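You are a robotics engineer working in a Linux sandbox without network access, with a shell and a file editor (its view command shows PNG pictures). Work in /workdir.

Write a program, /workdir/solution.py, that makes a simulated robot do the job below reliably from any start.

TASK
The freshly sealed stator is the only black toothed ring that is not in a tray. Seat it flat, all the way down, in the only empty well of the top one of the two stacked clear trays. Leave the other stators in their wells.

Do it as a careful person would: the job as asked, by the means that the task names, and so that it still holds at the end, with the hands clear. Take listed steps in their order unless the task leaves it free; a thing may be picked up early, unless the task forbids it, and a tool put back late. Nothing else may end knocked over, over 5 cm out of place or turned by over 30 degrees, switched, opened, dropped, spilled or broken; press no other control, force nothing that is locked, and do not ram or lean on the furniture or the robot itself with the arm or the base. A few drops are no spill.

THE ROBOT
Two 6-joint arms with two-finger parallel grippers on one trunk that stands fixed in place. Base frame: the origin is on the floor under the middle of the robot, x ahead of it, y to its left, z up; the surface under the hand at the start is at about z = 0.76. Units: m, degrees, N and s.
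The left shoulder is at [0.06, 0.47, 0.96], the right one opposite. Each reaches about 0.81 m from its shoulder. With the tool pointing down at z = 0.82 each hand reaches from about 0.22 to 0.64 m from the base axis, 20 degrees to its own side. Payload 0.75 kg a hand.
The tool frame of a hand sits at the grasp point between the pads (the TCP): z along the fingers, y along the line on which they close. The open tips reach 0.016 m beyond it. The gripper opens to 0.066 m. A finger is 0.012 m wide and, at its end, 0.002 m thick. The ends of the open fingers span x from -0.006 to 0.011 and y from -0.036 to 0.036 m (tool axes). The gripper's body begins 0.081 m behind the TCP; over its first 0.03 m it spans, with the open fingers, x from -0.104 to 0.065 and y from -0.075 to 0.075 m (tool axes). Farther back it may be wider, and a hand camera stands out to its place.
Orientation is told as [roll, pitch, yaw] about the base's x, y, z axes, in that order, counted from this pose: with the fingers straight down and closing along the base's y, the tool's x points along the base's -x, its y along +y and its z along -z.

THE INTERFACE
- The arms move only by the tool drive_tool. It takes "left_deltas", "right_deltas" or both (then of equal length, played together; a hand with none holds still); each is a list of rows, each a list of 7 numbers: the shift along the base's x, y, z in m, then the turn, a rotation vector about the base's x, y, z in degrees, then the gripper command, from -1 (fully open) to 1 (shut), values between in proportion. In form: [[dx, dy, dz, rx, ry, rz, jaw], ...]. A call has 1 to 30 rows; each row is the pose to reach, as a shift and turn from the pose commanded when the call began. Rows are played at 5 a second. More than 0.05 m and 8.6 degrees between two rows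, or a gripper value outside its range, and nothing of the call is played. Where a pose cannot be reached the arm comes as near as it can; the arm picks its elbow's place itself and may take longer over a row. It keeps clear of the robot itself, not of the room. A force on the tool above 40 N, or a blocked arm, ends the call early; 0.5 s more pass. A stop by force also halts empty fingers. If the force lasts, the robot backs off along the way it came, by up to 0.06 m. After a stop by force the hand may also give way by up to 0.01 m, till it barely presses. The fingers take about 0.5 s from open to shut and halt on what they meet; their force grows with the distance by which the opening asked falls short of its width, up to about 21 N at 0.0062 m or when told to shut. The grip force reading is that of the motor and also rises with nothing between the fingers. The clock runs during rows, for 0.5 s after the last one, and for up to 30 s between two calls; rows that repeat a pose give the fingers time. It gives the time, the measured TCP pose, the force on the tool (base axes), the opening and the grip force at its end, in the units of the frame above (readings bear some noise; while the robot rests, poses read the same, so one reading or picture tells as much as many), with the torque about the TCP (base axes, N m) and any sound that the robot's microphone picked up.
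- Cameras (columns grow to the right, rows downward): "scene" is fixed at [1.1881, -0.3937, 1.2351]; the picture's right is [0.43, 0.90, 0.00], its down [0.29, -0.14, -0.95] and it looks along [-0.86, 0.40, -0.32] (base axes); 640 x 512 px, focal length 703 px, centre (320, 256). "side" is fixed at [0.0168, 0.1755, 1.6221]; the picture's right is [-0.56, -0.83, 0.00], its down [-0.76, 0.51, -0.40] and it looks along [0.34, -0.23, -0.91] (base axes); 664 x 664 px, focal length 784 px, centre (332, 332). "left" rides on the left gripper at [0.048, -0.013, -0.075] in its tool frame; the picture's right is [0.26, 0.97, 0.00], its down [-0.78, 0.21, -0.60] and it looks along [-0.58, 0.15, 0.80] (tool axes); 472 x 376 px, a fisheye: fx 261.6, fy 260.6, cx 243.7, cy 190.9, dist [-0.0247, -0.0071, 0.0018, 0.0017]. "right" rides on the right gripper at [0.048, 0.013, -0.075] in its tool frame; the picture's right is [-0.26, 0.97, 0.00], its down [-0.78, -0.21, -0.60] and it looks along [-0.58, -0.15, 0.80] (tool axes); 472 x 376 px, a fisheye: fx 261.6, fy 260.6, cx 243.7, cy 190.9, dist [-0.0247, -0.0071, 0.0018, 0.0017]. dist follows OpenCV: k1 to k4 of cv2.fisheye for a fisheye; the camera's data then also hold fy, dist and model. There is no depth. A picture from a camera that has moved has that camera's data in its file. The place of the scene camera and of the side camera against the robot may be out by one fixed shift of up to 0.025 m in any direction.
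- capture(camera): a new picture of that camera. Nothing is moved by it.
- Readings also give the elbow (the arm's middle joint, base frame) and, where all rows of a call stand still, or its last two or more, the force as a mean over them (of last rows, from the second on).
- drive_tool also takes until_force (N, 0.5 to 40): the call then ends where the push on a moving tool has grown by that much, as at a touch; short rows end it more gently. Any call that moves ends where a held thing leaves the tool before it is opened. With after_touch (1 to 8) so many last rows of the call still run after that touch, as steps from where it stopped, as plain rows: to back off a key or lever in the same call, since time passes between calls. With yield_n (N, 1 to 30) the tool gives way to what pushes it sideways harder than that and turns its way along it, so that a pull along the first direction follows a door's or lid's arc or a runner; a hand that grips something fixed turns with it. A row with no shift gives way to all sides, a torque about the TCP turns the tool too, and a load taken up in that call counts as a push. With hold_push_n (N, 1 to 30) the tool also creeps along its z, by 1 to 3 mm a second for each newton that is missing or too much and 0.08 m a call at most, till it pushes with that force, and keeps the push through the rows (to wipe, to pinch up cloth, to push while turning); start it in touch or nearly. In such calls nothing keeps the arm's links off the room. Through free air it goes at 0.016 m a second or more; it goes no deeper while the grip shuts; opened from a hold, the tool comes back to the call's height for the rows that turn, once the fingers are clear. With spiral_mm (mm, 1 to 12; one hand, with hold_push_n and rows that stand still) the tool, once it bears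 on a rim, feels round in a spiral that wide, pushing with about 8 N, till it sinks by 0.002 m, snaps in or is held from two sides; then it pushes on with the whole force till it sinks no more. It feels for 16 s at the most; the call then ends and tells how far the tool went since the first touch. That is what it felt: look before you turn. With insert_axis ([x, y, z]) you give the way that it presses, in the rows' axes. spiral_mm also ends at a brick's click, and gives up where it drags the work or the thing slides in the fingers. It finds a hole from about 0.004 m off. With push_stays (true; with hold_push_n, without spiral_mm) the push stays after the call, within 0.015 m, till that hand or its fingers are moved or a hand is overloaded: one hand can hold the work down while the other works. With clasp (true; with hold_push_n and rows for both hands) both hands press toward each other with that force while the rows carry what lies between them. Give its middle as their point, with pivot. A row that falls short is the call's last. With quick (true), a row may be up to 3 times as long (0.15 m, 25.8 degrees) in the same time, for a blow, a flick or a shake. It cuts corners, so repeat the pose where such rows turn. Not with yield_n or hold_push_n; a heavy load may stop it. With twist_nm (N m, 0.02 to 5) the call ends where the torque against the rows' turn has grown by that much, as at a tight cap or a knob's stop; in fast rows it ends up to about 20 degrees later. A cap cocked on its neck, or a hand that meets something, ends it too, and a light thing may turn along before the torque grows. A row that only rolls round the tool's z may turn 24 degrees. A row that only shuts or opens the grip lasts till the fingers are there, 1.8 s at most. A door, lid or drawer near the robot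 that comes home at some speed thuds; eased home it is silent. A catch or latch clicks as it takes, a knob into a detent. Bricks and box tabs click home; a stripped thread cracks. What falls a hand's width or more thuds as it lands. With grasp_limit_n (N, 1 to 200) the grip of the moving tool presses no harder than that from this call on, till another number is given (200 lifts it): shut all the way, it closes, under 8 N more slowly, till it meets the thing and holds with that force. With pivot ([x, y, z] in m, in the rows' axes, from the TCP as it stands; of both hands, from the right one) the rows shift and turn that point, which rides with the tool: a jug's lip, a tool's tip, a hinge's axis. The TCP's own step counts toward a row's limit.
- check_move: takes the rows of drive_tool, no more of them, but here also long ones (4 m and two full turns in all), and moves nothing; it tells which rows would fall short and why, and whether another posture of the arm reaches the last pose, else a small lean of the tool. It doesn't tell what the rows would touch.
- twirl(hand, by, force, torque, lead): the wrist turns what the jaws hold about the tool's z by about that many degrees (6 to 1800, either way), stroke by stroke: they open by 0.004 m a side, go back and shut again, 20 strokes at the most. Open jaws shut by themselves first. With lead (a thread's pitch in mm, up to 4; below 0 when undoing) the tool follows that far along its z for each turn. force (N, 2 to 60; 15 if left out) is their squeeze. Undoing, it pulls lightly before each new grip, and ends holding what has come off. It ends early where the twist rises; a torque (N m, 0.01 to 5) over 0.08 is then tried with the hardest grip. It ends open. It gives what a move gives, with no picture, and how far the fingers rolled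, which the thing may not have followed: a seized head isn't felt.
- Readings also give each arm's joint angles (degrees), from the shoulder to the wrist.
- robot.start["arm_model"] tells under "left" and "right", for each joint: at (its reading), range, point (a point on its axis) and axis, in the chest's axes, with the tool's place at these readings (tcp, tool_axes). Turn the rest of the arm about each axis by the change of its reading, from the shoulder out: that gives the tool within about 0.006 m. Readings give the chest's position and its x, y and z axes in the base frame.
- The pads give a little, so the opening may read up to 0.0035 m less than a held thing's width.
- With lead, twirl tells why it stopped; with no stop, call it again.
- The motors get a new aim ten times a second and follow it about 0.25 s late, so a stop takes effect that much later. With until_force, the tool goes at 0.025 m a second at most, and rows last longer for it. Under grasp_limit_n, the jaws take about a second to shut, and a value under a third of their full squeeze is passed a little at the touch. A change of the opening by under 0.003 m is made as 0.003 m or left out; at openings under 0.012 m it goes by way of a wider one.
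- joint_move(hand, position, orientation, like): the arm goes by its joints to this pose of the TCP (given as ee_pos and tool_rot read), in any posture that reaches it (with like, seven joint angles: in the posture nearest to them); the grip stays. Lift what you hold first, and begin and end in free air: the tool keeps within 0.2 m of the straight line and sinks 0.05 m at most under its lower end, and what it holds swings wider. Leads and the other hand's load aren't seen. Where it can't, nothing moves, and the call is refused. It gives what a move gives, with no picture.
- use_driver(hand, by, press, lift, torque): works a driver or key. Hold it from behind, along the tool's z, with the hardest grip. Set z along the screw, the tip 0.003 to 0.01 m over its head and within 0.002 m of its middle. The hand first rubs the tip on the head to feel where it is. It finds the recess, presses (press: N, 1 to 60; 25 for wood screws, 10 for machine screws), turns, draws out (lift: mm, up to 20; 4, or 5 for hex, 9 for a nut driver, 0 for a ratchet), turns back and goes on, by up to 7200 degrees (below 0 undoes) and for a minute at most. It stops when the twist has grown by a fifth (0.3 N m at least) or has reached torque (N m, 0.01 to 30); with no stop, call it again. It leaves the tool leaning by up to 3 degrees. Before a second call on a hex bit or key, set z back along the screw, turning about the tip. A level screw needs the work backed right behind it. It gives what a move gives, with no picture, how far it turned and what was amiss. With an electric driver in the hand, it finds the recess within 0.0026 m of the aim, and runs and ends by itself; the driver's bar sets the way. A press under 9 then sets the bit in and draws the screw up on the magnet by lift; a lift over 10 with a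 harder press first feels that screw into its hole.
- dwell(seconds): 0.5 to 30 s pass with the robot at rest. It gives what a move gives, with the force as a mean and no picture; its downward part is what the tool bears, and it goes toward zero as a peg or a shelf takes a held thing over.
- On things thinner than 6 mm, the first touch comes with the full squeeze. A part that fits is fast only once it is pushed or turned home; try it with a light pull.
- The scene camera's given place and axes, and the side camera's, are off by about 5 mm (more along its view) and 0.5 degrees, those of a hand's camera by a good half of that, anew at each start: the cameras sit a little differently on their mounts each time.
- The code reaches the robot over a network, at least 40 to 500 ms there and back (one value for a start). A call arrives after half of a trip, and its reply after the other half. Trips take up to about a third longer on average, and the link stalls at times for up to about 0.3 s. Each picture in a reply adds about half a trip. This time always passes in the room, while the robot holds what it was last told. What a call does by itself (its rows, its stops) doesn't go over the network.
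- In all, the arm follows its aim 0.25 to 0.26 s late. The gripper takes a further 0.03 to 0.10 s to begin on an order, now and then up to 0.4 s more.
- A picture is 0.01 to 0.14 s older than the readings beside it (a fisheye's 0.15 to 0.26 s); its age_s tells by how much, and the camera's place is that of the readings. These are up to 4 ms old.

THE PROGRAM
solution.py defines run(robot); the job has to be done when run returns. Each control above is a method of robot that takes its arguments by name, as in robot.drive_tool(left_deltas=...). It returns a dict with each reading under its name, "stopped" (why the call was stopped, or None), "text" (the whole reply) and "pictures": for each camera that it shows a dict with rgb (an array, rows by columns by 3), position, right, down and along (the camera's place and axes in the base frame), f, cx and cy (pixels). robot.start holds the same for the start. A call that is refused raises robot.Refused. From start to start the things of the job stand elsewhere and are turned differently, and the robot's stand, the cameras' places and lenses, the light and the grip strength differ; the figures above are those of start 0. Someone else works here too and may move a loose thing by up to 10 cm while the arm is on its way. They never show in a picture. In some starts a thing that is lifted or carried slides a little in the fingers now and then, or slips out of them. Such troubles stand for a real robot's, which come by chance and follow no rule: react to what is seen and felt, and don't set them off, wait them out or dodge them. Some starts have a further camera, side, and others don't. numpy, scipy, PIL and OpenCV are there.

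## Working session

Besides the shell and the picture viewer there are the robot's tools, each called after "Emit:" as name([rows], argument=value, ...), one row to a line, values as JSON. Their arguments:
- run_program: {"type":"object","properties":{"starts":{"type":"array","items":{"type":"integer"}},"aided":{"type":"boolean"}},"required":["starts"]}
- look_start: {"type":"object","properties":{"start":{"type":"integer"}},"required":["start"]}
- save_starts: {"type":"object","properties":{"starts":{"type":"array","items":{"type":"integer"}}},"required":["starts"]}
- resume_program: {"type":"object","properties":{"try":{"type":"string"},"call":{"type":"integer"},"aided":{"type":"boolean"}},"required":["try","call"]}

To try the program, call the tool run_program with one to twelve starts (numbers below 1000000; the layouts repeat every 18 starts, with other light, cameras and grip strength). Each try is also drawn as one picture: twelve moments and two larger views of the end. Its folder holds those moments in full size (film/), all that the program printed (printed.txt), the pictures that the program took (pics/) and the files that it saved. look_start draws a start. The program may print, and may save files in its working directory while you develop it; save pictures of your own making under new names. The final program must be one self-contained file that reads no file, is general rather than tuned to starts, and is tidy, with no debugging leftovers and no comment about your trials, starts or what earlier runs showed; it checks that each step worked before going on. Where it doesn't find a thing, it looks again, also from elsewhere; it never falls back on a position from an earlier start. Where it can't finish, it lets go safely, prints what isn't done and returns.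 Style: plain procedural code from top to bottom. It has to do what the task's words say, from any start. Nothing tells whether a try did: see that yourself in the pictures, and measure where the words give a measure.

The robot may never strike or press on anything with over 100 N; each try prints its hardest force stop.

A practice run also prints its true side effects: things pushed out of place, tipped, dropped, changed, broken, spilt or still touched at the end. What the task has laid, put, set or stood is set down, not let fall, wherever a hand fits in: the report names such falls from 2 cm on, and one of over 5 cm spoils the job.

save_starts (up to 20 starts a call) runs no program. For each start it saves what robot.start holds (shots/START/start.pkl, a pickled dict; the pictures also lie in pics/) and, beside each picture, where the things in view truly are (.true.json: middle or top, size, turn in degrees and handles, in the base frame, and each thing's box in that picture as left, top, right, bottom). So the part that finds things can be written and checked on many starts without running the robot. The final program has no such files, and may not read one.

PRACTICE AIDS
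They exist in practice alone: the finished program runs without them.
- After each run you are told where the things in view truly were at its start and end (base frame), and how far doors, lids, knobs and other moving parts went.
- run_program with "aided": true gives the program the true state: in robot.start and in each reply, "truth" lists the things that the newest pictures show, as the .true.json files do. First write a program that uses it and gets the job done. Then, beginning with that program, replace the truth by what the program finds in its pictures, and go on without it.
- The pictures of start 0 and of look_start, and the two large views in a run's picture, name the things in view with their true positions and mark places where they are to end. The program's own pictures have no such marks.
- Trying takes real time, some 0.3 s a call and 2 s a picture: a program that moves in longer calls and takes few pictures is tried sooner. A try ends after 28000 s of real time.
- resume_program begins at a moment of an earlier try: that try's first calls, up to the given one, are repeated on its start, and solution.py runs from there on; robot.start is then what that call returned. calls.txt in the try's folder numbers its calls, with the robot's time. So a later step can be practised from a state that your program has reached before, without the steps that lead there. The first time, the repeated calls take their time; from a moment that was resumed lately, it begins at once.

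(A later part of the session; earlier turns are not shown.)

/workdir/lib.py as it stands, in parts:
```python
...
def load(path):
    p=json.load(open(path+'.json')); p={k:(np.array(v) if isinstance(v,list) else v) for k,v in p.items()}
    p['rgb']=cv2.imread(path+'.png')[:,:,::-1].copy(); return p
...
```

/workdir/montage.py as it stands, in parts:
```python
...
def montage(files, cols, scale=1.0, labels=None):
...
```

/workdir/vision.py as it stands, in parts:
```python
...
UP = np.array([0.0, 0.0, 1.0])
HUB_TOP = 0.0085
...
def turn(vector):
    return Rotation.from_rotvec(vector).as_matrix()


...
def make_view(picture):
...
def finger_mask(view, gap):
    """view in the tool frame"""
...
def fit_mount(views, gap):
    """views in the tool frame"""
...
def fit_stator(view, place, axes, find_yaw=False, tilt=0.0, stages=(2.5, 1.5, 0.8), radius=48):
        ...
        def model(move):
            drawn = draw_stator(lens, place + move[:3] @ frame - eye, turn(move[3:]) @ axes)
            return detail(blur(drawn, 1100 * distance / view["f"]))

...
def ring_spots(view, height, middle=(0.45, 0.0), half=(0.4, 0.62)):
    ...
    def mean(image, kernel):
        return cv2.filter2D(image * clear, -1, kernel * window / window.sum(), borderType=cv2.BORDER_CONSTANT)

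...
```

```bash
cd /workdir; sed -i 's|/ 0.973$|/ 0.962|' vision.py; cat > motion.py <<'EOF'


DOWNWARD = np.diag([-1.0, 1.0, -1.0])
PLAY = np.radians([0.2, 1.1, 0.5, 0.2, 0.3, 0.25])
OPEN = 0.066


def read_pose(rig, hand):
    axes = Rotation.from_euler("xyz", rig["now"][hand + "_tool_rot"], degrees=True).as_matrix() @ DOWNWARD
    return np.array(rig["now"][hand + "_ee_pos"], float), axes


def tool_pose(rig, hand):
    position, axes = read_pose(rig, hand)
    return position, rig[hand]["lean"] @ axes


def pose_error(rig, hand, position, axes):
    here, held = tool_pose(rig, hand)
    return np.r_[position - here, Rotation.from_matrix(axes @ held.T).as_rotvec()]


def jacobian(model, joints):
    spin, offset, lines = np.eye(3), np.zeros(3), []
    for index, angle in zip((0, 1, 3, 4, 5, 6), joints):
        axis, point = np.array(model["axis"][index]), np.array(model["point"][index])
        lines.append((spin @ axis, spin @ point + offset))
        local = turn(axis * (angle - np.radians(model["at"][index])))
        spin, offset = spin @ local, offset + spin @ (point - local @ point)
    tcp = spin @ model["tcp"] + offset
    return np.array([np.r_[np.cross(axis, tcp - point), axis] for axis, point in lines]).T


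def drive(rig, hand, position, axes, pace=0.025, hold=1, **options):
    arm = rig[hand]
    way = pose_error(rig, hand, position, axes)
    count = int(np.ceil(max(np.linalg.norm(way[:3]) / pace, np.linalg.norm(way[3:]) / 0.11, 1)))
    count = min(count, 30 - hold)
    joints = np.radians(np.delete(rig["now"][hand + "_joint angles"], 2))
    lead, rows = arm["slack"], []
    for number in range(1, count + 1):
        rates = jacobian(arm["model"], joints)
        inverse = np.linalg.pinv(rates, rcond=0.01)
        step = inverse @ way / count
        joints = joints + step
        lead = np.clip(lead + 12 * step, -PLAY, PLAY)
        row = way * number / count + rates @ (lead - arm["slack"])
        rows.append([*row[:3], *np.degrees(row[3:]), 1 - 2 * arm["gap"] / OPEN])
    reply = rig["robot"].drive_tool(**{hand + "_deltas": rows + rows[-1:] * hold}, **options)
    rig["now"].update(reply)
    left_over = lead + inverse @ pose_error(rig, hand, position, axes)
    arm["slack"] = 0 * PLAY if reply["stopped"] else np.clip(left_over, -PLAY, PLAY)
    if reply["stopped"]: print("  stopped:", reply["stopped"])
    return reply["stopped"]


def move(rig, hand, position, axes, within=0.003, tries=3, **options):
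    for _ in range(tries):
        drive(rig, hand, position, axes, **options)
        error = pose_error(rig, hand, position, axes)
        if VERBOSE: print("   err", np.round(error[:3] * 1000, 1), np.round(np.degrees(error[3:]), 1))
        if np.linalg.norm(error[:3]) < within and np.linalg.norm(error[3:]) < 0.02 + 4 * within:
            return True
    return False


def set_gap(rig, hand, gap, rows=3, **options):
    rig[hand]["gap"] = gap
    rig["now"].update(rig["robot"].drive_tool(**{hand + "_deltas": [[0] * 6 + [1 - 2 * gap / OPEN]] * rows}, **options))
    return rig["now"][hand + "_finger_gap"]


def tool_view(rig, hand, picture):
    return dict(make_view(picture), position=rig[hand]["eye"], axes=rig[hand]["sight"])


def hand_view(rig, hand, picture):
    view = tool_view(rig, hand, picture)
    view["clear"] *= 1 - finger_mask(view, rig["now"][hand + "_finger_gap"])
    axes = np.array([picture["right"], picture["down"], picture["along"]]).T @ view["axes"].T
    position = picture["position"] - axes @ rig[hand]["given_eye"]
    axes = rig[hand]["lean"] @ axes
    return dict(view, position=position + axes @ view["position"], axes=axes @ view["axes"])


def look(rig, hand, tag=""):
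    reply = rig["robot"].capture(camera=hand)
    picture = reply["pictures"][hand]
    rig["truth"] = reply.get("truth")
    LOG.append(dict(tag=tag, cam=hand, pic=picture, truth=reply.get("truth"), arm={k: v for k, v in rig.get(hand, {}).items() if k != "model"},
                    S={k: v for k, v in rig["now"].items() if k not in ("truth", "arm_model", "pictures")}))
    return hand_view(rig, hand, picture) if hand in ("left", "right") else make_view(picture)


def make_rig(robot):
    rig = dict(robot=robot, now=dict(robot.start))
    LOG.clear()
    for hand in ("left", "right"):
        picture = robot.start["pictures"].get(hand) or robot.capture(camera=hand)["pictures"][hand]
        position, axes = read_pose(rig, hand)
        view = make_view(picture)
        eye = (view["position"] - position) @ axes
        rig[hand] = dict(model=robot.start["arm_model"][hand], slack=0 * PLAY, gap=OPEN, lean=np.eye(3),
                         given_eye=eye, eye=eye, sight=axes.T @ view["axes"])
        shift, quality = fit_mount([tool_view(rig, hand, picture)], rig["now"][hand + "_finger_gap"])
        rig[hand]["eye"] = eye + shift
    return rig


def level(rig, hand, normal):
    rig[hand]["lean"] = turn(np.cross(normal, UP)) @ rig[hand]["lean"]


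def upright(yaw):
    return turn(UP * np.radians(yaw)) @ DOWNWARD


import pickle
np.set_printoptions(linewidth=200, suppress=True, precision=4)
LOG = []
VERBOSE = True
def thing(T, n): return [t for t in T if n in t['name']][0]
def show(rig, h, t=''):
    S = rig['now']; print(t, h, 't', S['time'], S[h+'_ee_pos'], S[h+'_tool_rot'], 'F', S[h+'_force'], 'gap', S[h+'_finger_gap'], S[h+'_finger_force'])
def truth(rig, t=''):
    try:
        s = thing(rig['truth'], 'sealed'); print('   TRUTH', t, s['centre'], 'yaw', s['yaw'], 'tilt', s['tilt'])
    except Exception: print('   TRUTH', t, 'not seen')
def rel(rig, h, f):
    P, R = tool_pose(rig, h)
    return 'tool-rel %s normal %s yaw %.1f score %.2f cover %.2f' % (np.round((f['place'] - P) @ R * 1000, 1), np.round(np.degrees(f['axes'][:2, 2]), 1), np.degrees(np.arctan2(f['axes'][1, 0], f['axes'][0, 0])), f['score'], f['cover'])
EOF
cat > exp1.py <<'EOF'


def grip_pose(f, want):
    """want: direction from the centre to the outer finger"""
    yaw = np.arctan2(f["axes"][1, 0], f["axes"][0, 0])
    ds = [np.array([np.cos(a), np.sin(a), 0]) for a in yaw + np.arange(1, 8) * np.pi / 4]
    d = max(ds, key=lambda d: d @ want)
    y = d * np.sign(d[1])
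    axes = np.column_stack([np.cross(y, -UP), y, -UP])
    return f["place"] + d * 0.0245 - axes[:, 0] * 0.003 + UP * 0.0115, axes, d


def run(robot):
    try:
        main(robot)
    finally:
        pickle.dump(LOG, open('log.pkl', 'wb'))


def main(robot):
    rig = make_rig(robot); h = 'right'
    T = robot.start['truth']
    st = np.array(thing(T, 'sealed')['centre']); we = np.array(thing(T, 'empty')['top'])
    move(rig, 'left', np.array([0.27, 0.3, 1.0]), upright(0), 0.02)
    move(rig, h, st + [0.01, -0.025, 0.13], upright(0), 0.005)
    v = look(rig, h, 'far'); truth(rig)
    st = np.array(thing(rig['truth'], 'sealed')['centre'])
    p = min((p for m, p in ring_spots(v, 0.782)), key=lambda p: np.linalg.norm(p - st))
    f = fit_stator(v, p - UP * HUB_TOP, np.eye(3), True); print(rel(rig, h, f))
    want = np.array([0, -1.0, 0])
    set_gap(rig, h, 0.044)
    for height in (0.07, 0.035):
        P, R, want = grip_pose(f, want)
        move(rig, h, P + UP * height, R, 0.003)
        v = look(rig, h, 'hover'); truth(rig)
        f = fit_stator(v, f['place'], f['axes'], tilt=1); print(f['place'], rel(rig, h, f))
        level(rig, h, f['axes'][:, 2]); v = hand_view(rig, h, v if False else LOG[-1]['pic'])
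        f = fit_stator(v, f['place'], turn(np.cross(f['axes'][:, 2], UP)) @ f['axes']); print(f['place'], rel(rig, h, f))
    P, R, want = grip_pose(f, want)
    move(rig, h, P + UP * 0.024, R, 0.002)
    v = look(rig, h, 'low'); f = fit_stator(v, f['place'], f['axes']); print(f['place'], rel(rig, h, f)); truth(rig)
    P, R, want = grip_pose(f, want)
    move(rig, h, P, R, 0.002, tries=2, pace=0.008); show(rig, h, 'down')
    v = look(rig, h, 'down'); f = fit_stator(v, f['place'], f['axes']); print(f['place'], rel(rig, h, f)); truth(rig)
    set_gap(rig, h, 0.0, rows=5); show(rig, h, 'shut')
    v = look(rig, h, 'shut'); f = fit_stator(v, f['place'], f['axes'], tilt=1); print(f['place'], rel(rig, h, f)); truth(rig)
    P0, R0 = tool_pose(rig, h); loc = (f['place'] - P0) @ R0, R0.T @ f['axes']
    def held(tag):
        nonlocal loc
        P, R = tool_pose(rig, h)
        v = look(rig, h, tag); f = fit_stator(v, P + R @ loc[0], R @ loc[1], tilt=1); print(tag, f['place'], rel(rig, h, f)); truth(rig); show(rig, h)
        loc = (f['place'] - P) @ R, R.T @ f['axes']
        return v, f
    move(rig, h, P0 + UP * 0.03, R0, 0.005, pace=0.01); held('lift')
    move(rig, h, P0 + UP * 0.09, R0, 0.005); held('lift2')
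    R = upright(0)
    move(rig, h, we + UP * 0.085 - R @ loc[0], R, 0.003); v, f = held('over')
    # neighbours
    known = [np.array(t['centre']) for t in rig['truth'] if 'bare' in t['name'] and t['centre'][2] > 0.79]
    offs = []
    for k in known:
        if np.linalg.norm(k - we) > 0.18: continue
        sp = [p for m, p in ring_spots(v, 0.8105, k[:2], (0.08, 0.08)) if np.linalg.norm(p[:2] - k[:2]) < 0.03]
        if not sp: continue
        g = fit_stator(v, sp[0] - UP * HUB_TOP, np.eye(3), True); print('  nb', k, g['place'] - k, round(g['score'], 2), round(g['cover'], 2))
        if g['score'] > 0.5: offs.append(g['place'] - k)
    off = np.mean(offs, 0) if offs else np.zeros(3)
    goal = we + off + UP * 0.013
    for height in (0.05, 0.035, 0.025, 0.015, 0.008, 0.0, -0.005):
        move(rig, h, goal + UP * height - R @ loc[0], R, 0.002, tries=2 if height > 0.02 else 1, pace=0.008); held('h%.3f' % height)
    look(rig, 'scene'); 
    if 'side' in robot.start['pictures']: look(rig, 'side')
    set_gap(rig, h, rig['now'][h + '_finger_gap'] + 0.008, rows=4); held('open')
    P, R = tool_pose(rig, h)
    move(rig, h, P + UP * 0.06, R, 0.005, pace=0.01); look(rig, h, 'end'); truth(rig)
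EOF
cat vision.py motion.py exp1.py > solution.py; python3 - <<'EOF'
import json,glob
for i in range(18):
    T=json.load(open(glob.glob(f'/workdir/shots/{i}/pics/*side.true.json')[0])) if glob.glob(f'/workdir/shots/{i}/pics/*side.true.json') else None
    out=[]
    for f in glob.glob(f'/workdir/shots/{i}/pics/*.true.json'):
        T=json.load(open(f)); T=T if isinstance(T,list) else T.get('things',T)
        for t in T:
            if 'sealed' in t['name']: out.append(('st',tuple(t['centre'][:2]),t['yaw']))
            if 'empty well' in t['name']: out.append(('well',tuple(t['top'][:2])))
    print(i,sorted(set(out)))
EOF
```

```text
0 [('st', (0.267, 0.091), -167.0), ('well', (0.4, -0.104))]
1 [('st', (0.294, 0.05), 56.0), ('well', (0.45, -0.104))]
2 [('st', (0.378, 0.071), 70.0), ('well', (0.4, -0.104))]
3 [('st', (0.3, 0.08), 14.0), ('well', (0.45, -0.104))]
4 [('st', (0.258, 0.2), -42.0), ('well', (0.4, -0.054))]
5 [('st', (0.234, 0.134), -5.0), ('well', (0.4, -0.104))]
6 [('st', (0.333, 0.073), -95.0), ('well', (0.45, -0.104))]
7 [('st', (0.385, 0.041), 125.0), ('well', (0.45, -0.104))]
8 [('st', (0.382, 0.071), -63.0), ('well', (0.45, -0.104))]
9 [('st', (0.264, 0.108), -134.0), ('well', (0.4, -0.104))]
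10 [('st', (0.374, 0.058), -111.0), ('well', (0.4, -0.104))]
11 [('st', (0.274, 0.115), 146.0), ('well', (0.4, -0.104))]
12 [('st', (0.305, 0.155), -166.0), ('well', (0.45, -0.104))]
13 [('st', (0.268, -0.002), 123.0), ('well', (0.4, -0.154))]
14 [('st', (0.271, 0.056), 83.0), ('well', (0.4, -0.154))]
15 [('st', (0.251, 0.13), 118.0), ('well', (0.4, -0.054))]
16 [('st', (0.268, 0.066), 35.0), ('well', (0.4, -0.154))]
17 [('st', (0.288, 0.084), 28.0), ('well', (0.4, -0.104))]
```

Emit:
run_program(starts=[13], aided=true)

```text
start 13: the program ran to its end; ended at 64 s after 52 calls; force stops 3, the hardest at 43 N; side effects: none; picture: runs/005_start13/film.png
truly, at the start (base frame, m): sealed stator middle [0.268, -0.002, 0.773], turned 123.0 degrees; upper tray empty well top [0.4, -0.154, 0.789], turned -90.0 degrees; nozzle cap middle [0.47, 0.15, 0.784], turned -90.0 degrees; bare stator middle [0.29, -0.154, 0.802], turned -90.0 degrees; bare stator middle [0.29, -0.275, 0.802], turned -90.0 degrees; bare stator middle [0.4, -0.273, 0.802], turned -90.0 degrees; bare stator middle [0.288, -0.156, 0.774], turned -109.0 degrees; grooved block middle [0.27, 0.25, 0.765], turned -90.0 degrees; drip pan middle [0.478, 0.21, 0.768], turned -89.0 degrees; upper stator tray middle [0.454, -0.275, 0.805], turned -90.0 degrees; sealant tube middle [0.562, 0.01, 0.77], turned 0.0 degrees; bare stator middle [0.29, -0.393, 0.802], turned -90.0 degrees; lower stator tray middle [0.453, -0.276, 0.778], turned -90.0 degrees; bare stator middle [0.51, -0.155, 0.802], turned 160.0 degrees; bare stator middle [0.4, -0.393, 0.802], turned -90.0 degrees; bare stator middle [0.508, -0.276, 0.802], turned -165.0 degrees
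truly, at the end (base frame, m): sealed stator middle [0.354, 0.003, 0.773], turned 121.0 degrees; upper tray empty well top [0.402, -0.154, 0.789], turned -90.0 degrees; bare stator middle [0.512, -0.154, 0.802], turned 160.0 degrees; bare stator middle [0.509, -0.155, 0.774], turned -7.0 degrees; bare stator middle [0.401, -0.271, 0.802], turned -90.0 degrees; upper stator tray middle [0.456, -0.274, 0.805], turned -90.0 degrees; bare stator middle [0.292, -0.151, 0.802], turned -91.0 degrees; lower stator tray middle [0.454, -0.275, 0.778], turned -90.0 degrees; bare stator middle [0.51, -0.274, 0.802], turned -165.0 degrees; bare stator middle [0.289, -0.155, 0.774], turned -109.0 degrees; bare stator middle [0.509, -0.275, 0.774], turned 130.0 degrees; bare stator middle [0.291, -0.272, 0.802], turned -90.0 degrees; bare stator middle [0.622, -0.155, 0.802], turned -70.0 degrees; bare stator middle [0.619, -0.155, 0.774], turned 44.0 degrees; sealant tube middle [0.562, 0.01, 0.77], turned 0.0 degrees; bare stator middle [0.621, -0.275, 0.802], turned 40.0 degrees
truly, parts that move: test button slides from 0 (shut) to 4 (open) mm: -0 at the start, -0 to -0 on the way, -0 at the end
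3.5 [0.4245, -0.1561, 0.8185] [9.2, -6.0, -0.1] F [-13.9, -11.2, 1.9] gap 0.0 23.7
   err [-1.2 -1.6 -2.2] [ 0.1  0.3 -0.3]
   err [-1.2 -1.4 -2.2] [-0.3  0.4  0.1]
h0.025 [ 0.403  -0.152   0.8332] tool-rel [ 17.8   4.9 -27.7] normal [-6.9 12.7] yaw 102.8 score 0.16 cover 0.52
   TRUTH  [0.354, 0.003, 0.773] yaw 121.0 tilt 0
 right t 46.7 [0.421, -0.1567, 0.8056] [9.5, -6.4, -0.6] F [7.0, 5.7, 14.9] gap 0.0 23.5
   err [ -3.4  -2.  -16.2] [-1.1  1.6  0. ]
h0.015 [ 0.4026 -0.1528  0.8333] tool-rel [ 17.9   4.6 -28.2] normal [-4.1 13.4] yaw 101.1 score 0.17 cover 0.52
   TRUTH  [0.354, 0.003, 0.773] yaw 121.0 tilt 0
 right t 48.8 [0.4212, -0.1569, 0.8055] [10.3, -7.6, -0.7] F [-2.6, -5.6, 34.1] gap 0.0 23.5
  stopped: stopped in row 3 (right hand): the force on the tool passed its limit at 40 N (the readings are from after the stop); the commanded pose is now the measured one
   err [ -4.2  -3.3 -23.9] [-1.3  1.6 -0.1]
h0.008 [ 0.4034 -0.1508  0.8339] tool-rel [ 17.9   5.2 -28.6] normal [-3.2 14.3] yaw 99.1 score 0.19 cover 0.52
   TRUTH  [0.354, 0.003, 0.773] yaw 121.0 tilt 0
 right t 50.8 [0.4221, -0.1553, 0.8057] [10.5, -7.6, -0.6] F [1.0, 1.8, 3.2] gap 0.0 23.7
  stopped: stopped in row 6 (right hand): the force on the tool passed its limit at 43 N (the readings are from after the stop); the commanded pose is now the measured one
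   err [ -4.2  -4.5 -33. ] [-1.8  1.9  0.1]
h0.000 [ 0.4041 -0.1505  0.8327] tool-rel [ 17.1   5.  -26.8] normal [-4.6 14.6] yaw 99.4 score 0.15 cover 0.52
   TRUTH  [0.354, 0.003, 0.773] yaw 121.0 tilt 0
 right t 53.3 [0.4221, -0.1547, 0.8064] [11.0, -7.9, -0.8] F [-5.2, -4.3, 1.5] gap 0.0 0.3
  stopped: stopped in row 5 (right hand): the force on the tool passed its limit at 42 N (the readings are from after the stop); the commanded pose is now the measured one
   err [ -6.   -4.7 -36.1] [-2.   2.1  0. ]
h-0.005 [ 0.4044 -0.1498  0.8344] tool-rel [ 17.7   5.5 -28.6] normal [-4.7 17.2] yaw 98.4 score 0.13 cover 0.51
   TRUTH  [0.354, 0.003, 0.773] yaw 121.0 tilt 0
 right t 55.5 [0.4231, -0.1543, 0.8063] [11.2, -8.1, -0.8] F [-5.4, -4.4, 2.7] gap 0.0 0.5
open [ 0.4055 -0.1478  0.8291] tool-rel [ 16.7   5.8 -22.2] normal [1.1 9.9] yaw 102.2 score 0.09 cover 0.54
   TRUTH  [0.354, 0.003, 0.773] yaw 121.0 tilt 0
 right t 59.5 [0.4229, -0.1529, 0.8073] [11.4, -8.0, -0.9] F [0.8, 1.3, 1.5] gap 0.0079 0.1
   err [-0.5  0.   5.8] [ 0.5 -0.3 -0.2]
   err [-0.6 -0.2 -1.8] [-0.1  0.2  0.2]
   TRUTH  [0.354, 0.003, 0.773] yaw 121.0 tilt 0
```

```bash
cd /workdir; head -70 runs/005_start13/printed.txt; cat > pv.py <<'EOF'
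import sys,pickle,cv2,numpy as np; from montage import montage; from lib import gam
L=pickle.load(open(f'runs/{sys.argv[1]}/log.pkl','rb'))
sel=eval(sys.argv[2]) if len(sys.argv)>2 else range(len(L))
sel=[i for i in sel if i<len(L)]
cv2.imwrite('tmp/m.png',montage([gam(L[i]['pic']['rgb'][:,:,::-1],0.7)[:376*2] if L[i]['cam'] in('left','right') else cv2.resize(gam(L[i]['pic']['rgb'][:,:,::-1],0.7),(472,376)) for i in sel],int(sys.argv[3]) if len(sys.argv)>3 else 4,float(sys.argv[4]) if len(sys.argv)>4 else 1,['%d %s'%(i,L[i]['tag']) for i in sel]))
EOF
python3 pv.py 005_start13 "range(8)"
```

```text
   err [ 3.1  0.  -5.9] [ 0.6 -0.   0.3]
   err [3.4 0.9 6.8] [ 0.9 -0.4  0.2]
   err [-0.3 -1.   4.7] [ 0.2 -0.1  0.2]
   TRUTH  [0.268, -0.002, 0.773] yaw 123.0 tilt 0
tool-rel [ 10.7  26.9 127.7] normal [0. 0.] yaw 124.0 score 0.86 cover 1.00
   err [2.9 3.  1.2] [ 0.6 -0.1 -0.4]
   err [1.5 1.6 3.4] [ 0.5 -0.1 -0.2]
   err [-0.6 -0.4 -0.2] [0.2 0.1 0.1]
   TRUTH  [0.268, -0.002, 0.773] yaw 123.0 tilt 0
[ 0.2674 -0.0004  0.7701] tool-rel [ 3.7 23.4 82. ] normal [-2.4 -1.7] yaw 123.9 score 0.87 cover 0.93
[ 0.264  -0.0029  0.7694] tool-rel [ 3.6 23.4 82.1] normal [-0. -0.] yaw 124.0 score 0.87 cover 0.93
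   err [ 2.9  1.3 -1.7] [-0.   0.2 -0.3]
   err [1.8 2.7 4.2] [ 0.7 -0.4  0.1]
   err [-0.8  0.9  3.4] [ 0.2  0.1 -0.3]
   TRUTH  [0.354, 0.003, 0.773] yaw 121.0 tilt 0
[ 0.2646 -0.0028  0.7722] tool-rel [ 3.4 25.6 40.3] normal [-3.7 -7.4] yaw 127.4 score 0.01 cover 0.82
[ 0.2623 -0.0016  0.7675] tool-rel [ 4.2 32.4 41.1] normal [-0. -0.] yaw 120.0 score 0.05 cover 0.81
   err [2.5 0.9 1.1] [ 0.7  0.9 -0.1]
   err [ 1.1 -1.3 -0.9] [-0.   0.3  0.1]
[0.2578 0.0001 0.7702] tool-rel [ 6.6 23.9 33.7] normal [-0. -0.] yaw 121.6 score 0.07 cover 0.83
   TRUTH  [0.354, 0.003, 0.773] yaw 121.0 tilt 0
   err [2.  3.6 1. ] [ 0.2 -0.7  0.2]
   err [1.7 3.  2.6] [ 0.2 -0.4 -0.3]
down right t 24.7 [0.2534, -0.0275, 0.7791] [10.0, -3.5, -13.3] F [-4.3, -12.5, 4.1] gap 0.0439 0.1
[ 0.2542 -0.0025  0.7622] tool-rel [ 4.8 24.6 16.8] normal [-0. -0.] yaw 115.5 score -0.12 cover 0.77
   TRUTH  [0.354, 0.003, 0.773] yaw 121.0 tilt 0
shut right t 27.3 [0.2538, -0.0269, 0.779] [10.0, -3.6, -13.5] F [-5.2, -12.7, 4.6] gap 0.0 23.6
[ 0.2458 -0.0052  0.7621] tool-rel [12.7 19.3 16.9] normal [ 14.6 -10.5] yaw 117.9 score -0.05 cover 0.71
   TRUTH  [0.354, 0.003, 0.773] yaw 121.0 tilt 0
   err [ 1.9 -0.4  1.7] [ 0.1 -0.3 -0.6]
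lift [ 0.2369 -0.0043  0.8068] tool-rel [19.5 18.3  0.6] normal [ 3.7 13.2] yaw 112.0 score 0.06 cover 0.69
   TRUTH  [0.354, 0.003, 0.773] yaw 121.0 tilt 0
 right t 29.7 [0.2519, -0.0265, 0.8073] [9.8, -3.4, -12.9] F [-1.2, -2.0, -10.9] gap 0.0 23.6
   err [-2.7 -3.   2.2] [-0.1  0.1  0.2]
lift2 [ 0.2337 -0.0041  0.8869] tool-rel [ 26.8  13.8 -20.1] normal [20.3 18.4] yaw 104.2 score 0.10 cover 0.60
   TRUTH  [0.354, 0.003, 0.773] yaw 121.0 tilt 0
 right t 32.0 [0.2565, -0.0239, 0.8668] [10.1, -3.6, -13.7] F [-0.8, -2.4, -9.5] gap 0.0 23.6
   err [ -0.5  -4.8 -10.1] [-2.8 -3.2  0.7]
   err [-5.3 -1.6 -4. ] [-0.7  0.3 -1.3]
   err [0.2 0.8 0.9] [0.6 0.2 0.1]
over [ 0.3955 -0.1657  0.8643] tool-rel [ 31.1   2.8 -11.5] normal [36.9 11. ] yaw 106.3 score 0.10 cover 0.63
   TRUTH  [0.354, 0.003, 0.773] yaw 121.0 tilt 0
 right t 37.8 [0.4266, -0.1686, 0.853] [8.6, -6.2, -0.5] F [16.4, 11.1, -4.0] gap 0.0 23.6
   err [ 0.5 -1.8 -0.6] [-0.3  0.3  0.4]
h0.050 [ 0.4061 -0.1529  0.8583] tool-rel [ 24.4   2.  -17.3] normal [17.6 17.2] yaw 100.3 score 0.14 cover 0.62
   TRUTH  [0.354, 0.003, 0.773] yaw 121.0 tilt 0
 right t 40.0 [0.4306, -0.155, 0.8411] [9.5, -6.3, -0.8] F [-13.0, -10.9, 0.5] gap 0.0 23.9
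   err [ 1.3 -1.2  1. ] [-0.2  0.1  0.1]
   err [-0.1  0.1  1.2] [-0.1 -0.1 -0.3]
h0.035 [ 0.4047 -0.1521  0.8421] tool-rel [ 19.8   4.1 -23.6] normal [-1.7 14.5] yaw 101.6 score 0.27 cover 0.57
   TRUTH  [0.354, 0.003, 0.773] yaw 121.0 tilt 0
 right t 43.5 [0.4245, -0.1561, 0.8185] [9.2, -6.0, -0.1] F [-13.9, -11.2, 1.9] gap 0.0 23.7
   err [-1.2 -1.6 -2.2] [ 0.1  0.3 -0.3]
   err [-1.2 -1.4 -2.2] [-0.3  0.4  0.1]
h0.025 [ 0.403  -0.152   0.8332] tool-rel [ 17.8   4.9 -27.7] normal [-6.9 12.7] yaw 102.8 score 0.16 cover 0.52
   TRUTH  [0.354, 0.003, 0.773] yaw 121.0 tilt 0
 right t 46.7 [0.421, -0.1567, 0.8056] [9.5, -6.4, -0.6] F [7.0, 5.7, 14.9] gap 0.0 23.5
   err [ -3.4  -2.  -16.2] [-1.1  1.6  0. ]
h0.015 [ 0.4026 -0.1528  0.8333] tool-rel [ 17.9   4.6 -28.2] normal [-4.1 13.4] yaw 101.1 score 0.17 cover 0.52
   TRUTH  [0.354, 0.003, 0.773] yaw 121.0 tilt 0
 right t 48.8 [0.4212, -0.1569, 0.8055] [10.3, -7.6, -0.7] F [-2.6, -5.6, 34.1] gap 0.0 23.5
  stopped: stopped in row 3 (right hand): the force on the tool passed its limit at 40 N (the readings are from after the stop); the commanded pose is now the measured one
   err [ -4.2  -3.3 -23.9] [-1.3  1.6 -0.1]
h0.008 [ 0.4034 -0.1508  0.8339] tool-rel [ 17.9   5.2 -28.6] normal [-3.2 14.3] yaw 99.1 score 0.19 cover 0.52
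   TRUTH  [0.354, 0.003, 0.773] yaw 121.0 tilt 0
 right t 50.8 [0.4221, -0.1553, 0.8057] [10.5, -7.6, -0.6] F [1.0, 1.8, 3.2] gap 0.0 23.7
  stopped: stopped in row 6 (right hand): the force on the tool passed its limit at 43 N (the readings are from after the stop); the commanded pose is now the measured one
   err [ -4.2  -4.5 -33. ] [-1.8  1.9  0.1]
h0.000 [ 0.4041 -0.1505  0.8327] tool-rel [ 17.1   5.  -26.8] normal [-4.6 14.6] yaw 99.4 score 0.15 cover 0.52
   TRUTH  [0.354, 0.003, 0.773] yaw 121.0 tilt 0
```

View /workdir/tmp/m.png

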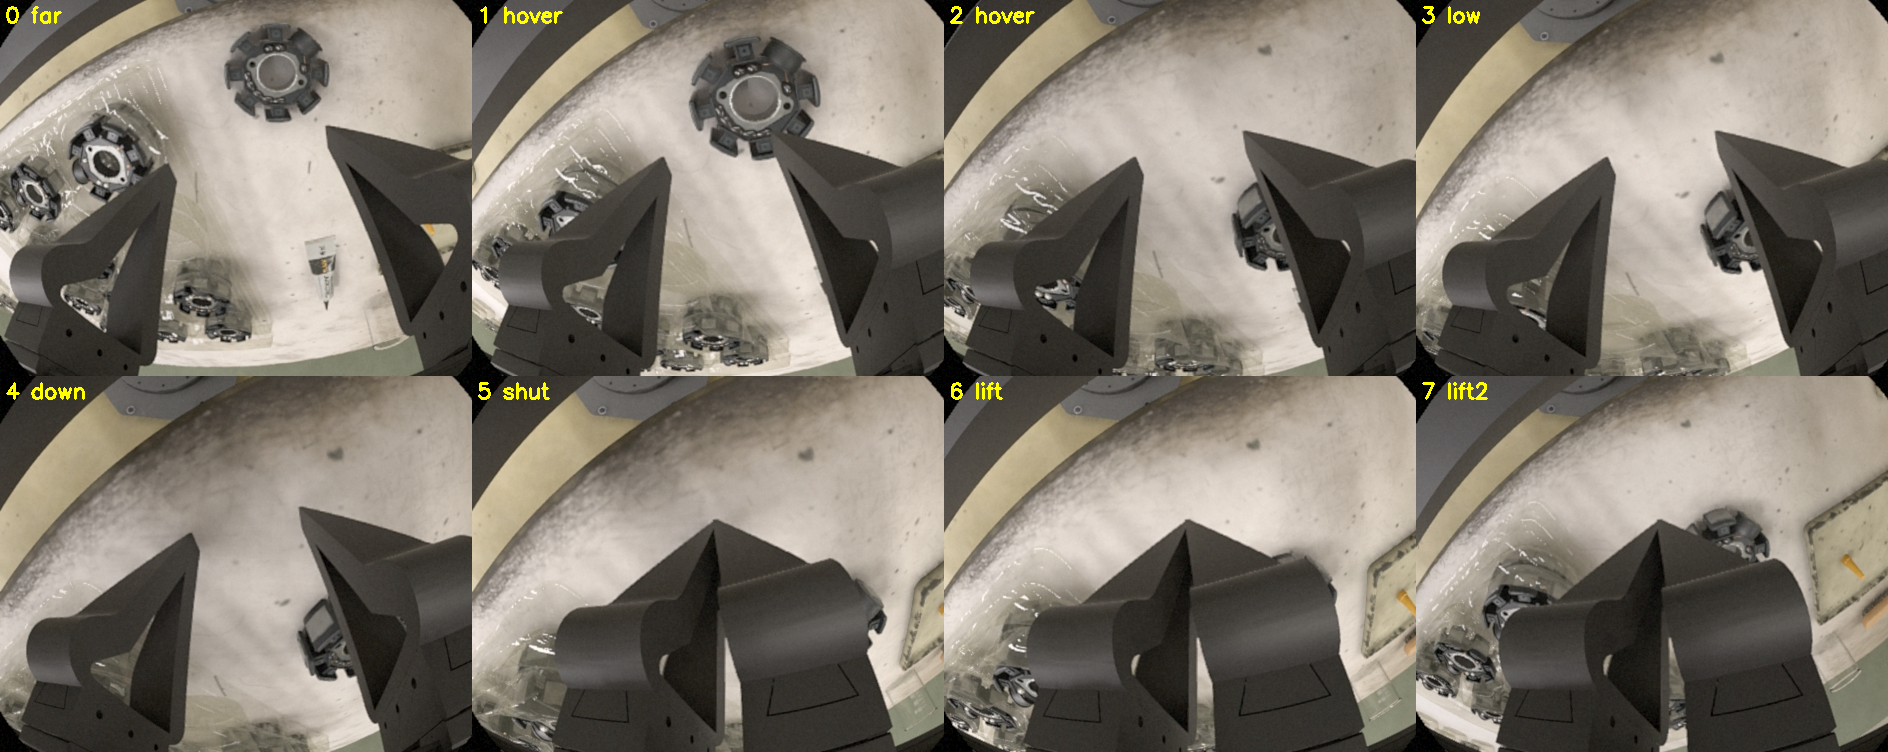

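```bash
cd /workdir; python3 - <<'EOF'
s=open('motion.py').read()
s=s.replace('''    left_over = lead + inverse @ pose_error(rig, hand, position, axes)
    arm["slack"] = 0 * PLAY if reply["stopped"] else np.clip(left_over, -PLAY, PLAY)
''','''    arm["slack"] = 0 * PLAY if reply["stopped"] else lead
''').replace('''        inverse = np.linalg.pinv(rates, rcond=0.01)
        step = inverse @ way / count
''','''        step = np.linalg.pinv(rates, rcond=0.01) @ way / count
''')
open('motion.py','w').write(s)
s=open('exp1.py').read()
a=s.index("    move(rig, h, st + [0.01"); b=s.index("    P, R, want = grip_pose(f, want)\n    move(rig, h, P + UP * 0.024")
s=s[:a]+'''    for attempt in range(3):
        move(rig, h, st + [0.01, -0.025, 0.13], upright(0), 0.005)
        v = look(rig, h, 'far'); truth(rig)
        st = np.array(thing(rig['truth'], 'sealed')['centre'])
        p = min((p for m, p in ring_spots(v, 0.782)), key=lambda p: np.linalg.norm(p - st))
        f = fit_stator(v, p - UP * HUB_TOP, np.eye(3), True); print(rel(rig, h, f))
        want = np.array([0, -1.0, 0])
        set_gap(rig, h, 0.044)
        for height in (0.07, 0.035):
            P, R, want = grip_pose(f, want)
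            move(rig, h, P + UP * height, R, 0.003)
            v = look(rig, h, 'hover'); truth(rig)
            f = fit_stator(v, f['place'], f['axes'], tilt=1); print(f['place'], rel(rig, h, f))
            if f['score'] < 0.5: break
            level(rig, h, f['axes'][:, 2]); v = hand_view(rig, h, LOG[-1]['pic'])
            f = fit_stator(v, f['place'], turn(np.cross(f['axes'][:, 2], UP)) @ f['axes']); print(f['place'], rel(rig, h, f))
        if f['score'] > 0.5: break
        st = np.array(thing(rig['truth'], 'sealed')['centre'])
'''+s[b:]
s=s.replace("    move(rig, h, P0 + UP * 0.09, R0, 0.005); held('lift2')\n","    move(rig, h, P0 + UP * 0.09, R0, 0.005); held('lift2')\n    if rig['now'][h + '_finger_gap'] < 0.01: return\n")
s=s.replace("pace=0.008); held('h%.3f' % height)\n","pace=0.008); held('h%.3f' % height)\n        if pose_error(rig, h, goal + UP * height - R @ loc[0], R)[2] < -0.012: break\n")
open('exp1.py','w').write(s)
EOF
cat vision.py motion.py exp1.py > solution.py
```

```text
(no output)
```

Emit:
run_program(starts=[16], aided=true)

```text
start 16: the program ran to its end; ended at 45 s after 37 calls; force stops 0; side effects: none; picture: runs/006_start16/film.png
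truly, at the start (base frame, m): sealed stator middle [0.268, 0.066, 0.773], turned 35.0 degrees; upper tray empty well top [0.4, -0.154, 0.789], turned -90.0 degrees; upper stator tray middle [0.455, -0.274, 0.805], turned -90.0 degrees; bare stator middle [0.4, -0.273, 0.802], turned -90.0 degrees; bare stator middle [0.508, -0.275, 0.802], turned -165.0 degrees; lower stator tray middle [0.454, -0.276, 0.778], turned -90.0 degrees; bare stator middle [0.4, -0.393, 0.802], turned -90.0 degrees; bare stator middle [0.29, -0.275, 0.802], turned -90.0 degrees; bare stator middle [0.509, -0.275, 0.774], turned 130.0 degrees; bare stator middle [0.51, -0.155, 0.802], turned 160.0 degrees; bare stator middle [0.51, -0.395, 0.802], turned 70.0 degrees; bare stator middle [0.399, -0.396, 0.774], turned -144.0 degrees; bare stator middle [0.29, -0.154, 0.802], turned -90.0 degrees; bare stator middle [0.508, -0.155, 0.774], turned -7.0 degrees; bare stator middle [0.29, -0.393, 0.802], turned -90.0 degrees; bare stator middle [0.509, -0.395, 0.774], turned -93.0 degrees
truly, at the end (base frame, m): sealed stator middle [0.402, -0.155, 0.802], turned 52.0 degrees; upper tray empty well top [0.4, -0.154, 0.789], turned -90.0 degrees; bare stator middle [0.4, -0.273, 0.802], turned -90.0 degrees; upper stator tray middle [0.455, -0.275, 0.805], turned -90.0 degrees; bare stator middle [0.51, -0.155, 0.802], turned 160.0 degrees; lower stator tray middle [0.453, -0.276, 0.778], turned -90.0 degrees; bare stator middle [0.508, -0.275, 0.802], turned -165.0 degrees; bare stator middle [0.29, -0.154, 0.802], turned -90.0 degrees; bare stator middle [0.508, -0.155, 0.774], turned -7.0 degrees; bare stator middle [0.29, -0.275, 0.802], turned -90.0 degrees; bare stator middle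 [0.509, -0.275, 0.774], turned 130.0 degrees; bare stator middle [0.288, -0.156, 0.774], turned -109.0 degrees; bare stator middle [0.4, -0.393, 0.802], turned -90.0 degrees; bare stator middle [0.62, -0.155, 0.802], turned -70.0 degrees; grooved block middle [0.27, 0.25, 0.765], turned -90.0 degrees; bare stator middle [0.619, -0.275, 0.802], turned 40.0 degrees
truly, parts that move: test button slides from 0 (shut) to 4 (open) mm: -0 at the start, -0 to -0 on the way, -0 at the end
.   0.1]
   err [ 1.5 -0.6  0.2] [ 0.3 -0.3  0.1]
[0.2673 0.0634 0.7732] tool-rel [ 1.1 24.4 34.8] normal [0. 0.] yaw 35.2 score 0.85 cover 0.78
   TRUTH  [0.268, 0.066, 0.773] yaw 35.0 tilt 0
   err [-1.3  2.7 -1.9] [-0.1  0.4 -0.1]
   err [ 2.5 -1.6 -1.5] [-0.4 -0.  -0.2]
down right t 22.4 [0.2636, 0.0404, 0.7862] [1.1, -0.3, -9.6] F [-7.2, -22.0, 2.6] gap 0.0441 0.1
[0.2677 0.0639 0.773 ] tool-rel [-0.2 23.8 13.4] normal [0. 0.] yaw 35.2 score 0.83 cover 0.73
   TRUTH  [0.268, 0.066, 0.773] yaw 35.0 tilt 0
shut right t 24.7 [0.2633, 0.0409, 0.7864] [0.9, -0.3, -9.6] F [-1.5, -2.5, 5.4] gap 0.0269 33.0
[0.26   0.0793 0.76  ] tool-rel [ 9.6 37.2 26.5] normal [12.6 -1. ] yaw 50.7 score -0.01 cover 0.70
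   TRUTH  [0.264, 0.069, 0.773] yaw 41.0 tilt 1
   err [ 0.9  0.6 10.8] [ 0.8 -0.5  0. ]
   err [-0.8  1.   2. ] [ 0.2  0.2 -0.1]
lift [0.2716 0.0755 0.7825] tool-rel [-1.5 36.4 31.9] normal [38.7 -2.4] yaw 65.5 score 0.18 cover 0.67
   TRUTH  [0.265, 0.068, 0.801] yaw 41.0 tilt 0
 right t 28.1 [0.2641, 0.0399, 0.8144] [0.7, -0.5, -9.5] F [10.0, 25.8, -8.7] gap 0.0269 33.3
   err [-0.3 -5.1 -1.7] [-0.2 -0.2  0.1]
   err [-1.7  1.9  0.4] [0.1 0.2 0.1]
lift2 [0.2689 0.0735 0.8452] tool-rel [ 2.  34.7 30.8] normal [44.9 -3. ] yaw 68.5 score 0.18 cover 0.71
   TRUTH  [0.266, 0.067, 0.863] yaw 41.0 tilt 0
 right t 31.2 [0.265, 0.039, 0.876] [0.8, -0.5, -9.7] F [10.8, 29.2, -4.3] gap 0.0269 32.8
   err [ -1.8  -2.  -11.1] [-2.1 -1.4 -0.1]
   err [ 0.1  1.5 -1.5] [ 0.2 -0.1  0.1]
over [ 0.3873 -0.154   0.8867] tool-rel [14.7 36.3 19.6] normal [47.2  7.9] yaw 85.9 score 0.10 cover 0.73
   TRUTH  [0.399, -0.163, 0.894] yaw 50.0 tilt 1
 right t 35.9 [0.4019, -0.1902, 0.9063] [0.5, -0.4, -0.1] F [-3.5, -3.4, 1.9] gap 0.0269 33.4
  nb [ 0.4   -0.273  0.802] [-0.0037  0.      0.0025] 0.72 0.96
  nb [ 0.29  -0.275  0.802] [-0.0026 -0.0053 -0.003 ] 0.61 0.41
   err [ 0.1 -1.8 -0.8] [-0.1  0.2 -0. ]
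h0.050 [ 0.3957 -0.1588  0.8663] tool-rel [15.8 32.3  5.8] normal [49.9  5.6] yaw 93.0 score 0.10 cover 0.71
   TRUTH  [0.409, -0.164, 0.86] yaw 50.0 tilt 0
 right t 38.5 [0.4114, -0.1911, 0.8721] [0.8, -0.7, 0.0] F [0.9, 2.4, 4.0] gap 0.0269 32.8
open [ 0.3939 -0.1598  0.8658] tool-rel [17.5 32.1  5.6] normal [50.4  5. ] yaw 106.4 score 0.11 cover 0.70
   TRUTH  [0.402, -0.155, 0.802] yaw 52.0 tilt 0
 right t 42.1 [0.4114, -0.1919, 0.8716] [0.6, -0.8, 0.0] F [2.8, 1.5, 1.1] gap 0.0347 0.1
   err [-2.3 -2.1 -2.4] [-0.5 -0.2  0. ]
   TRUTH  [0.402, -0.155, 0.802] yaw 52.0 tilt 0
```

```bash
cd /workdir; head -32 runs/006_start16/printed.txt; python3 pv.py 006_start16 "range(16)"
```

```text
   err [ 2.5 -2.1 -5.7] [0.5 0.2 0. ]
   err [0.8 1.6 7.4] [1.2 0.3 0. ]
   err [-1.3 -1.9  2.7] [-0.1  0.   0.1]
   TRUTH  [0.268, 0.066, 0.773] yaw 35.0 tilt 0
tool-rel [ 13.3  20.3 126.4] normal [0. 0.] yaw 35.6 score 0.87 cover 1.00
   err [2.3 5.5 4.4] [ 1.   0.4 -0.3]
   err [-1.7 -0.1 -4.3] [-0.6 -0.2  0.3]
   err [ 1.2 -1.2 -2.1] [-0.2  0.1 -0.1]
   TRUTH  [0.268, 0.066, 0.773] yaw 35.0 tilt 0
[0.2668 0.0636 0.7735] tool-rel [ 1.  23.5 84.2] normal [-0.6 -1.2] yaw 35.6 score 0.87 cover 0.90
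[0.2658 0.0619 0.773 ] tool-rel [ 1.  23.5 84.2] normal [-0. -0.] yaw 35.6 score 0.87 cover 0.90
   err [-1.1  1.4  1.8] [0.4 0.1 0.1]
   TRUTH  [0.268, 0.066, 0.773] yaw 35.0 tilt 0
[0.2669 0.063  0.7724] tool-rel [ 3.7 27.3 45. ] normal [0.1 0.5] yaw 35.4 score 0.86 cover 0.81
[0.267  0.0634 0.7728] tool-rel [ 3.7 27.3 45. ] normal [0. 0.] yaw 35.4 score 0.86 cover 0.81
   err [ 1.3 -2.5 -2.2] [-0.5 -0.2 -0.1]
   err [-1.6  1.5  2.6] [ 0.3 -0.   0.1]
   err [ 1.5 -0.6  0.2] [ 0.3 -0.3  0.1]
[0.2673 0.0634 0.7732] tool-rel [ 1.1 24.4 34.8] normal [0. 0.] yaw 35.2 score 0.85 cover 0.78
   TRUTH  [0.268, 0.066, 0.773] yaw 35.0 tilt 0
   err [-1.3  2.7 -1.9] [-0.1  0.4 -0.1]
   err [ 2.5 -1.6 -1.5] [-0.4 -0.  -0.2]
down right t 22.4 [0.2636, 0.0404, 0.7862] [1.1, -0.3, -9.6] F [-7.2, -22.0, 2.6] gap 0.0441 0.1
[0.2677 0.0639 0.773 ] tool-rel [-0.2 23.8 13.4] normal [0. 0.] yaw 35.2 score 0.83 cover 0.73
   TRUTH  [0.268, 0.066, 0.773] yaw 35.0 tilt 0
shut right t 24.7 [0.2633, 0.0409, 0.7864] [0.9, -0.3, -9.6] F [-1.5, -2.5, 5.4] gap 0.0269 33.0
[0.26   0.0793 0.76  ] tool-rel [ 9.6 37.2 26.5] normal [12.6 -1. ] yaw 50.7 score -0.01 cover 0.70
   TRUTH  [0.264, 0.069, 0.773] yaw 41.0 tilt 1
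   err [ 0.9  0.6 10.8] [ 0.8 -0.5  0. ]
   err [-0.8  1.   2. ] [ 0.2  0.2 -0.1]
lift [0.2716 0.0755 0.7825] tool-rel [-1.5 36.4 31.9] normal [38.7 -2.4] yaw 65.5 score 0.18 cover 0.67
   TRUTH  [0.265, 0.068, 0.801] yaw 41.0 tilt 0
```

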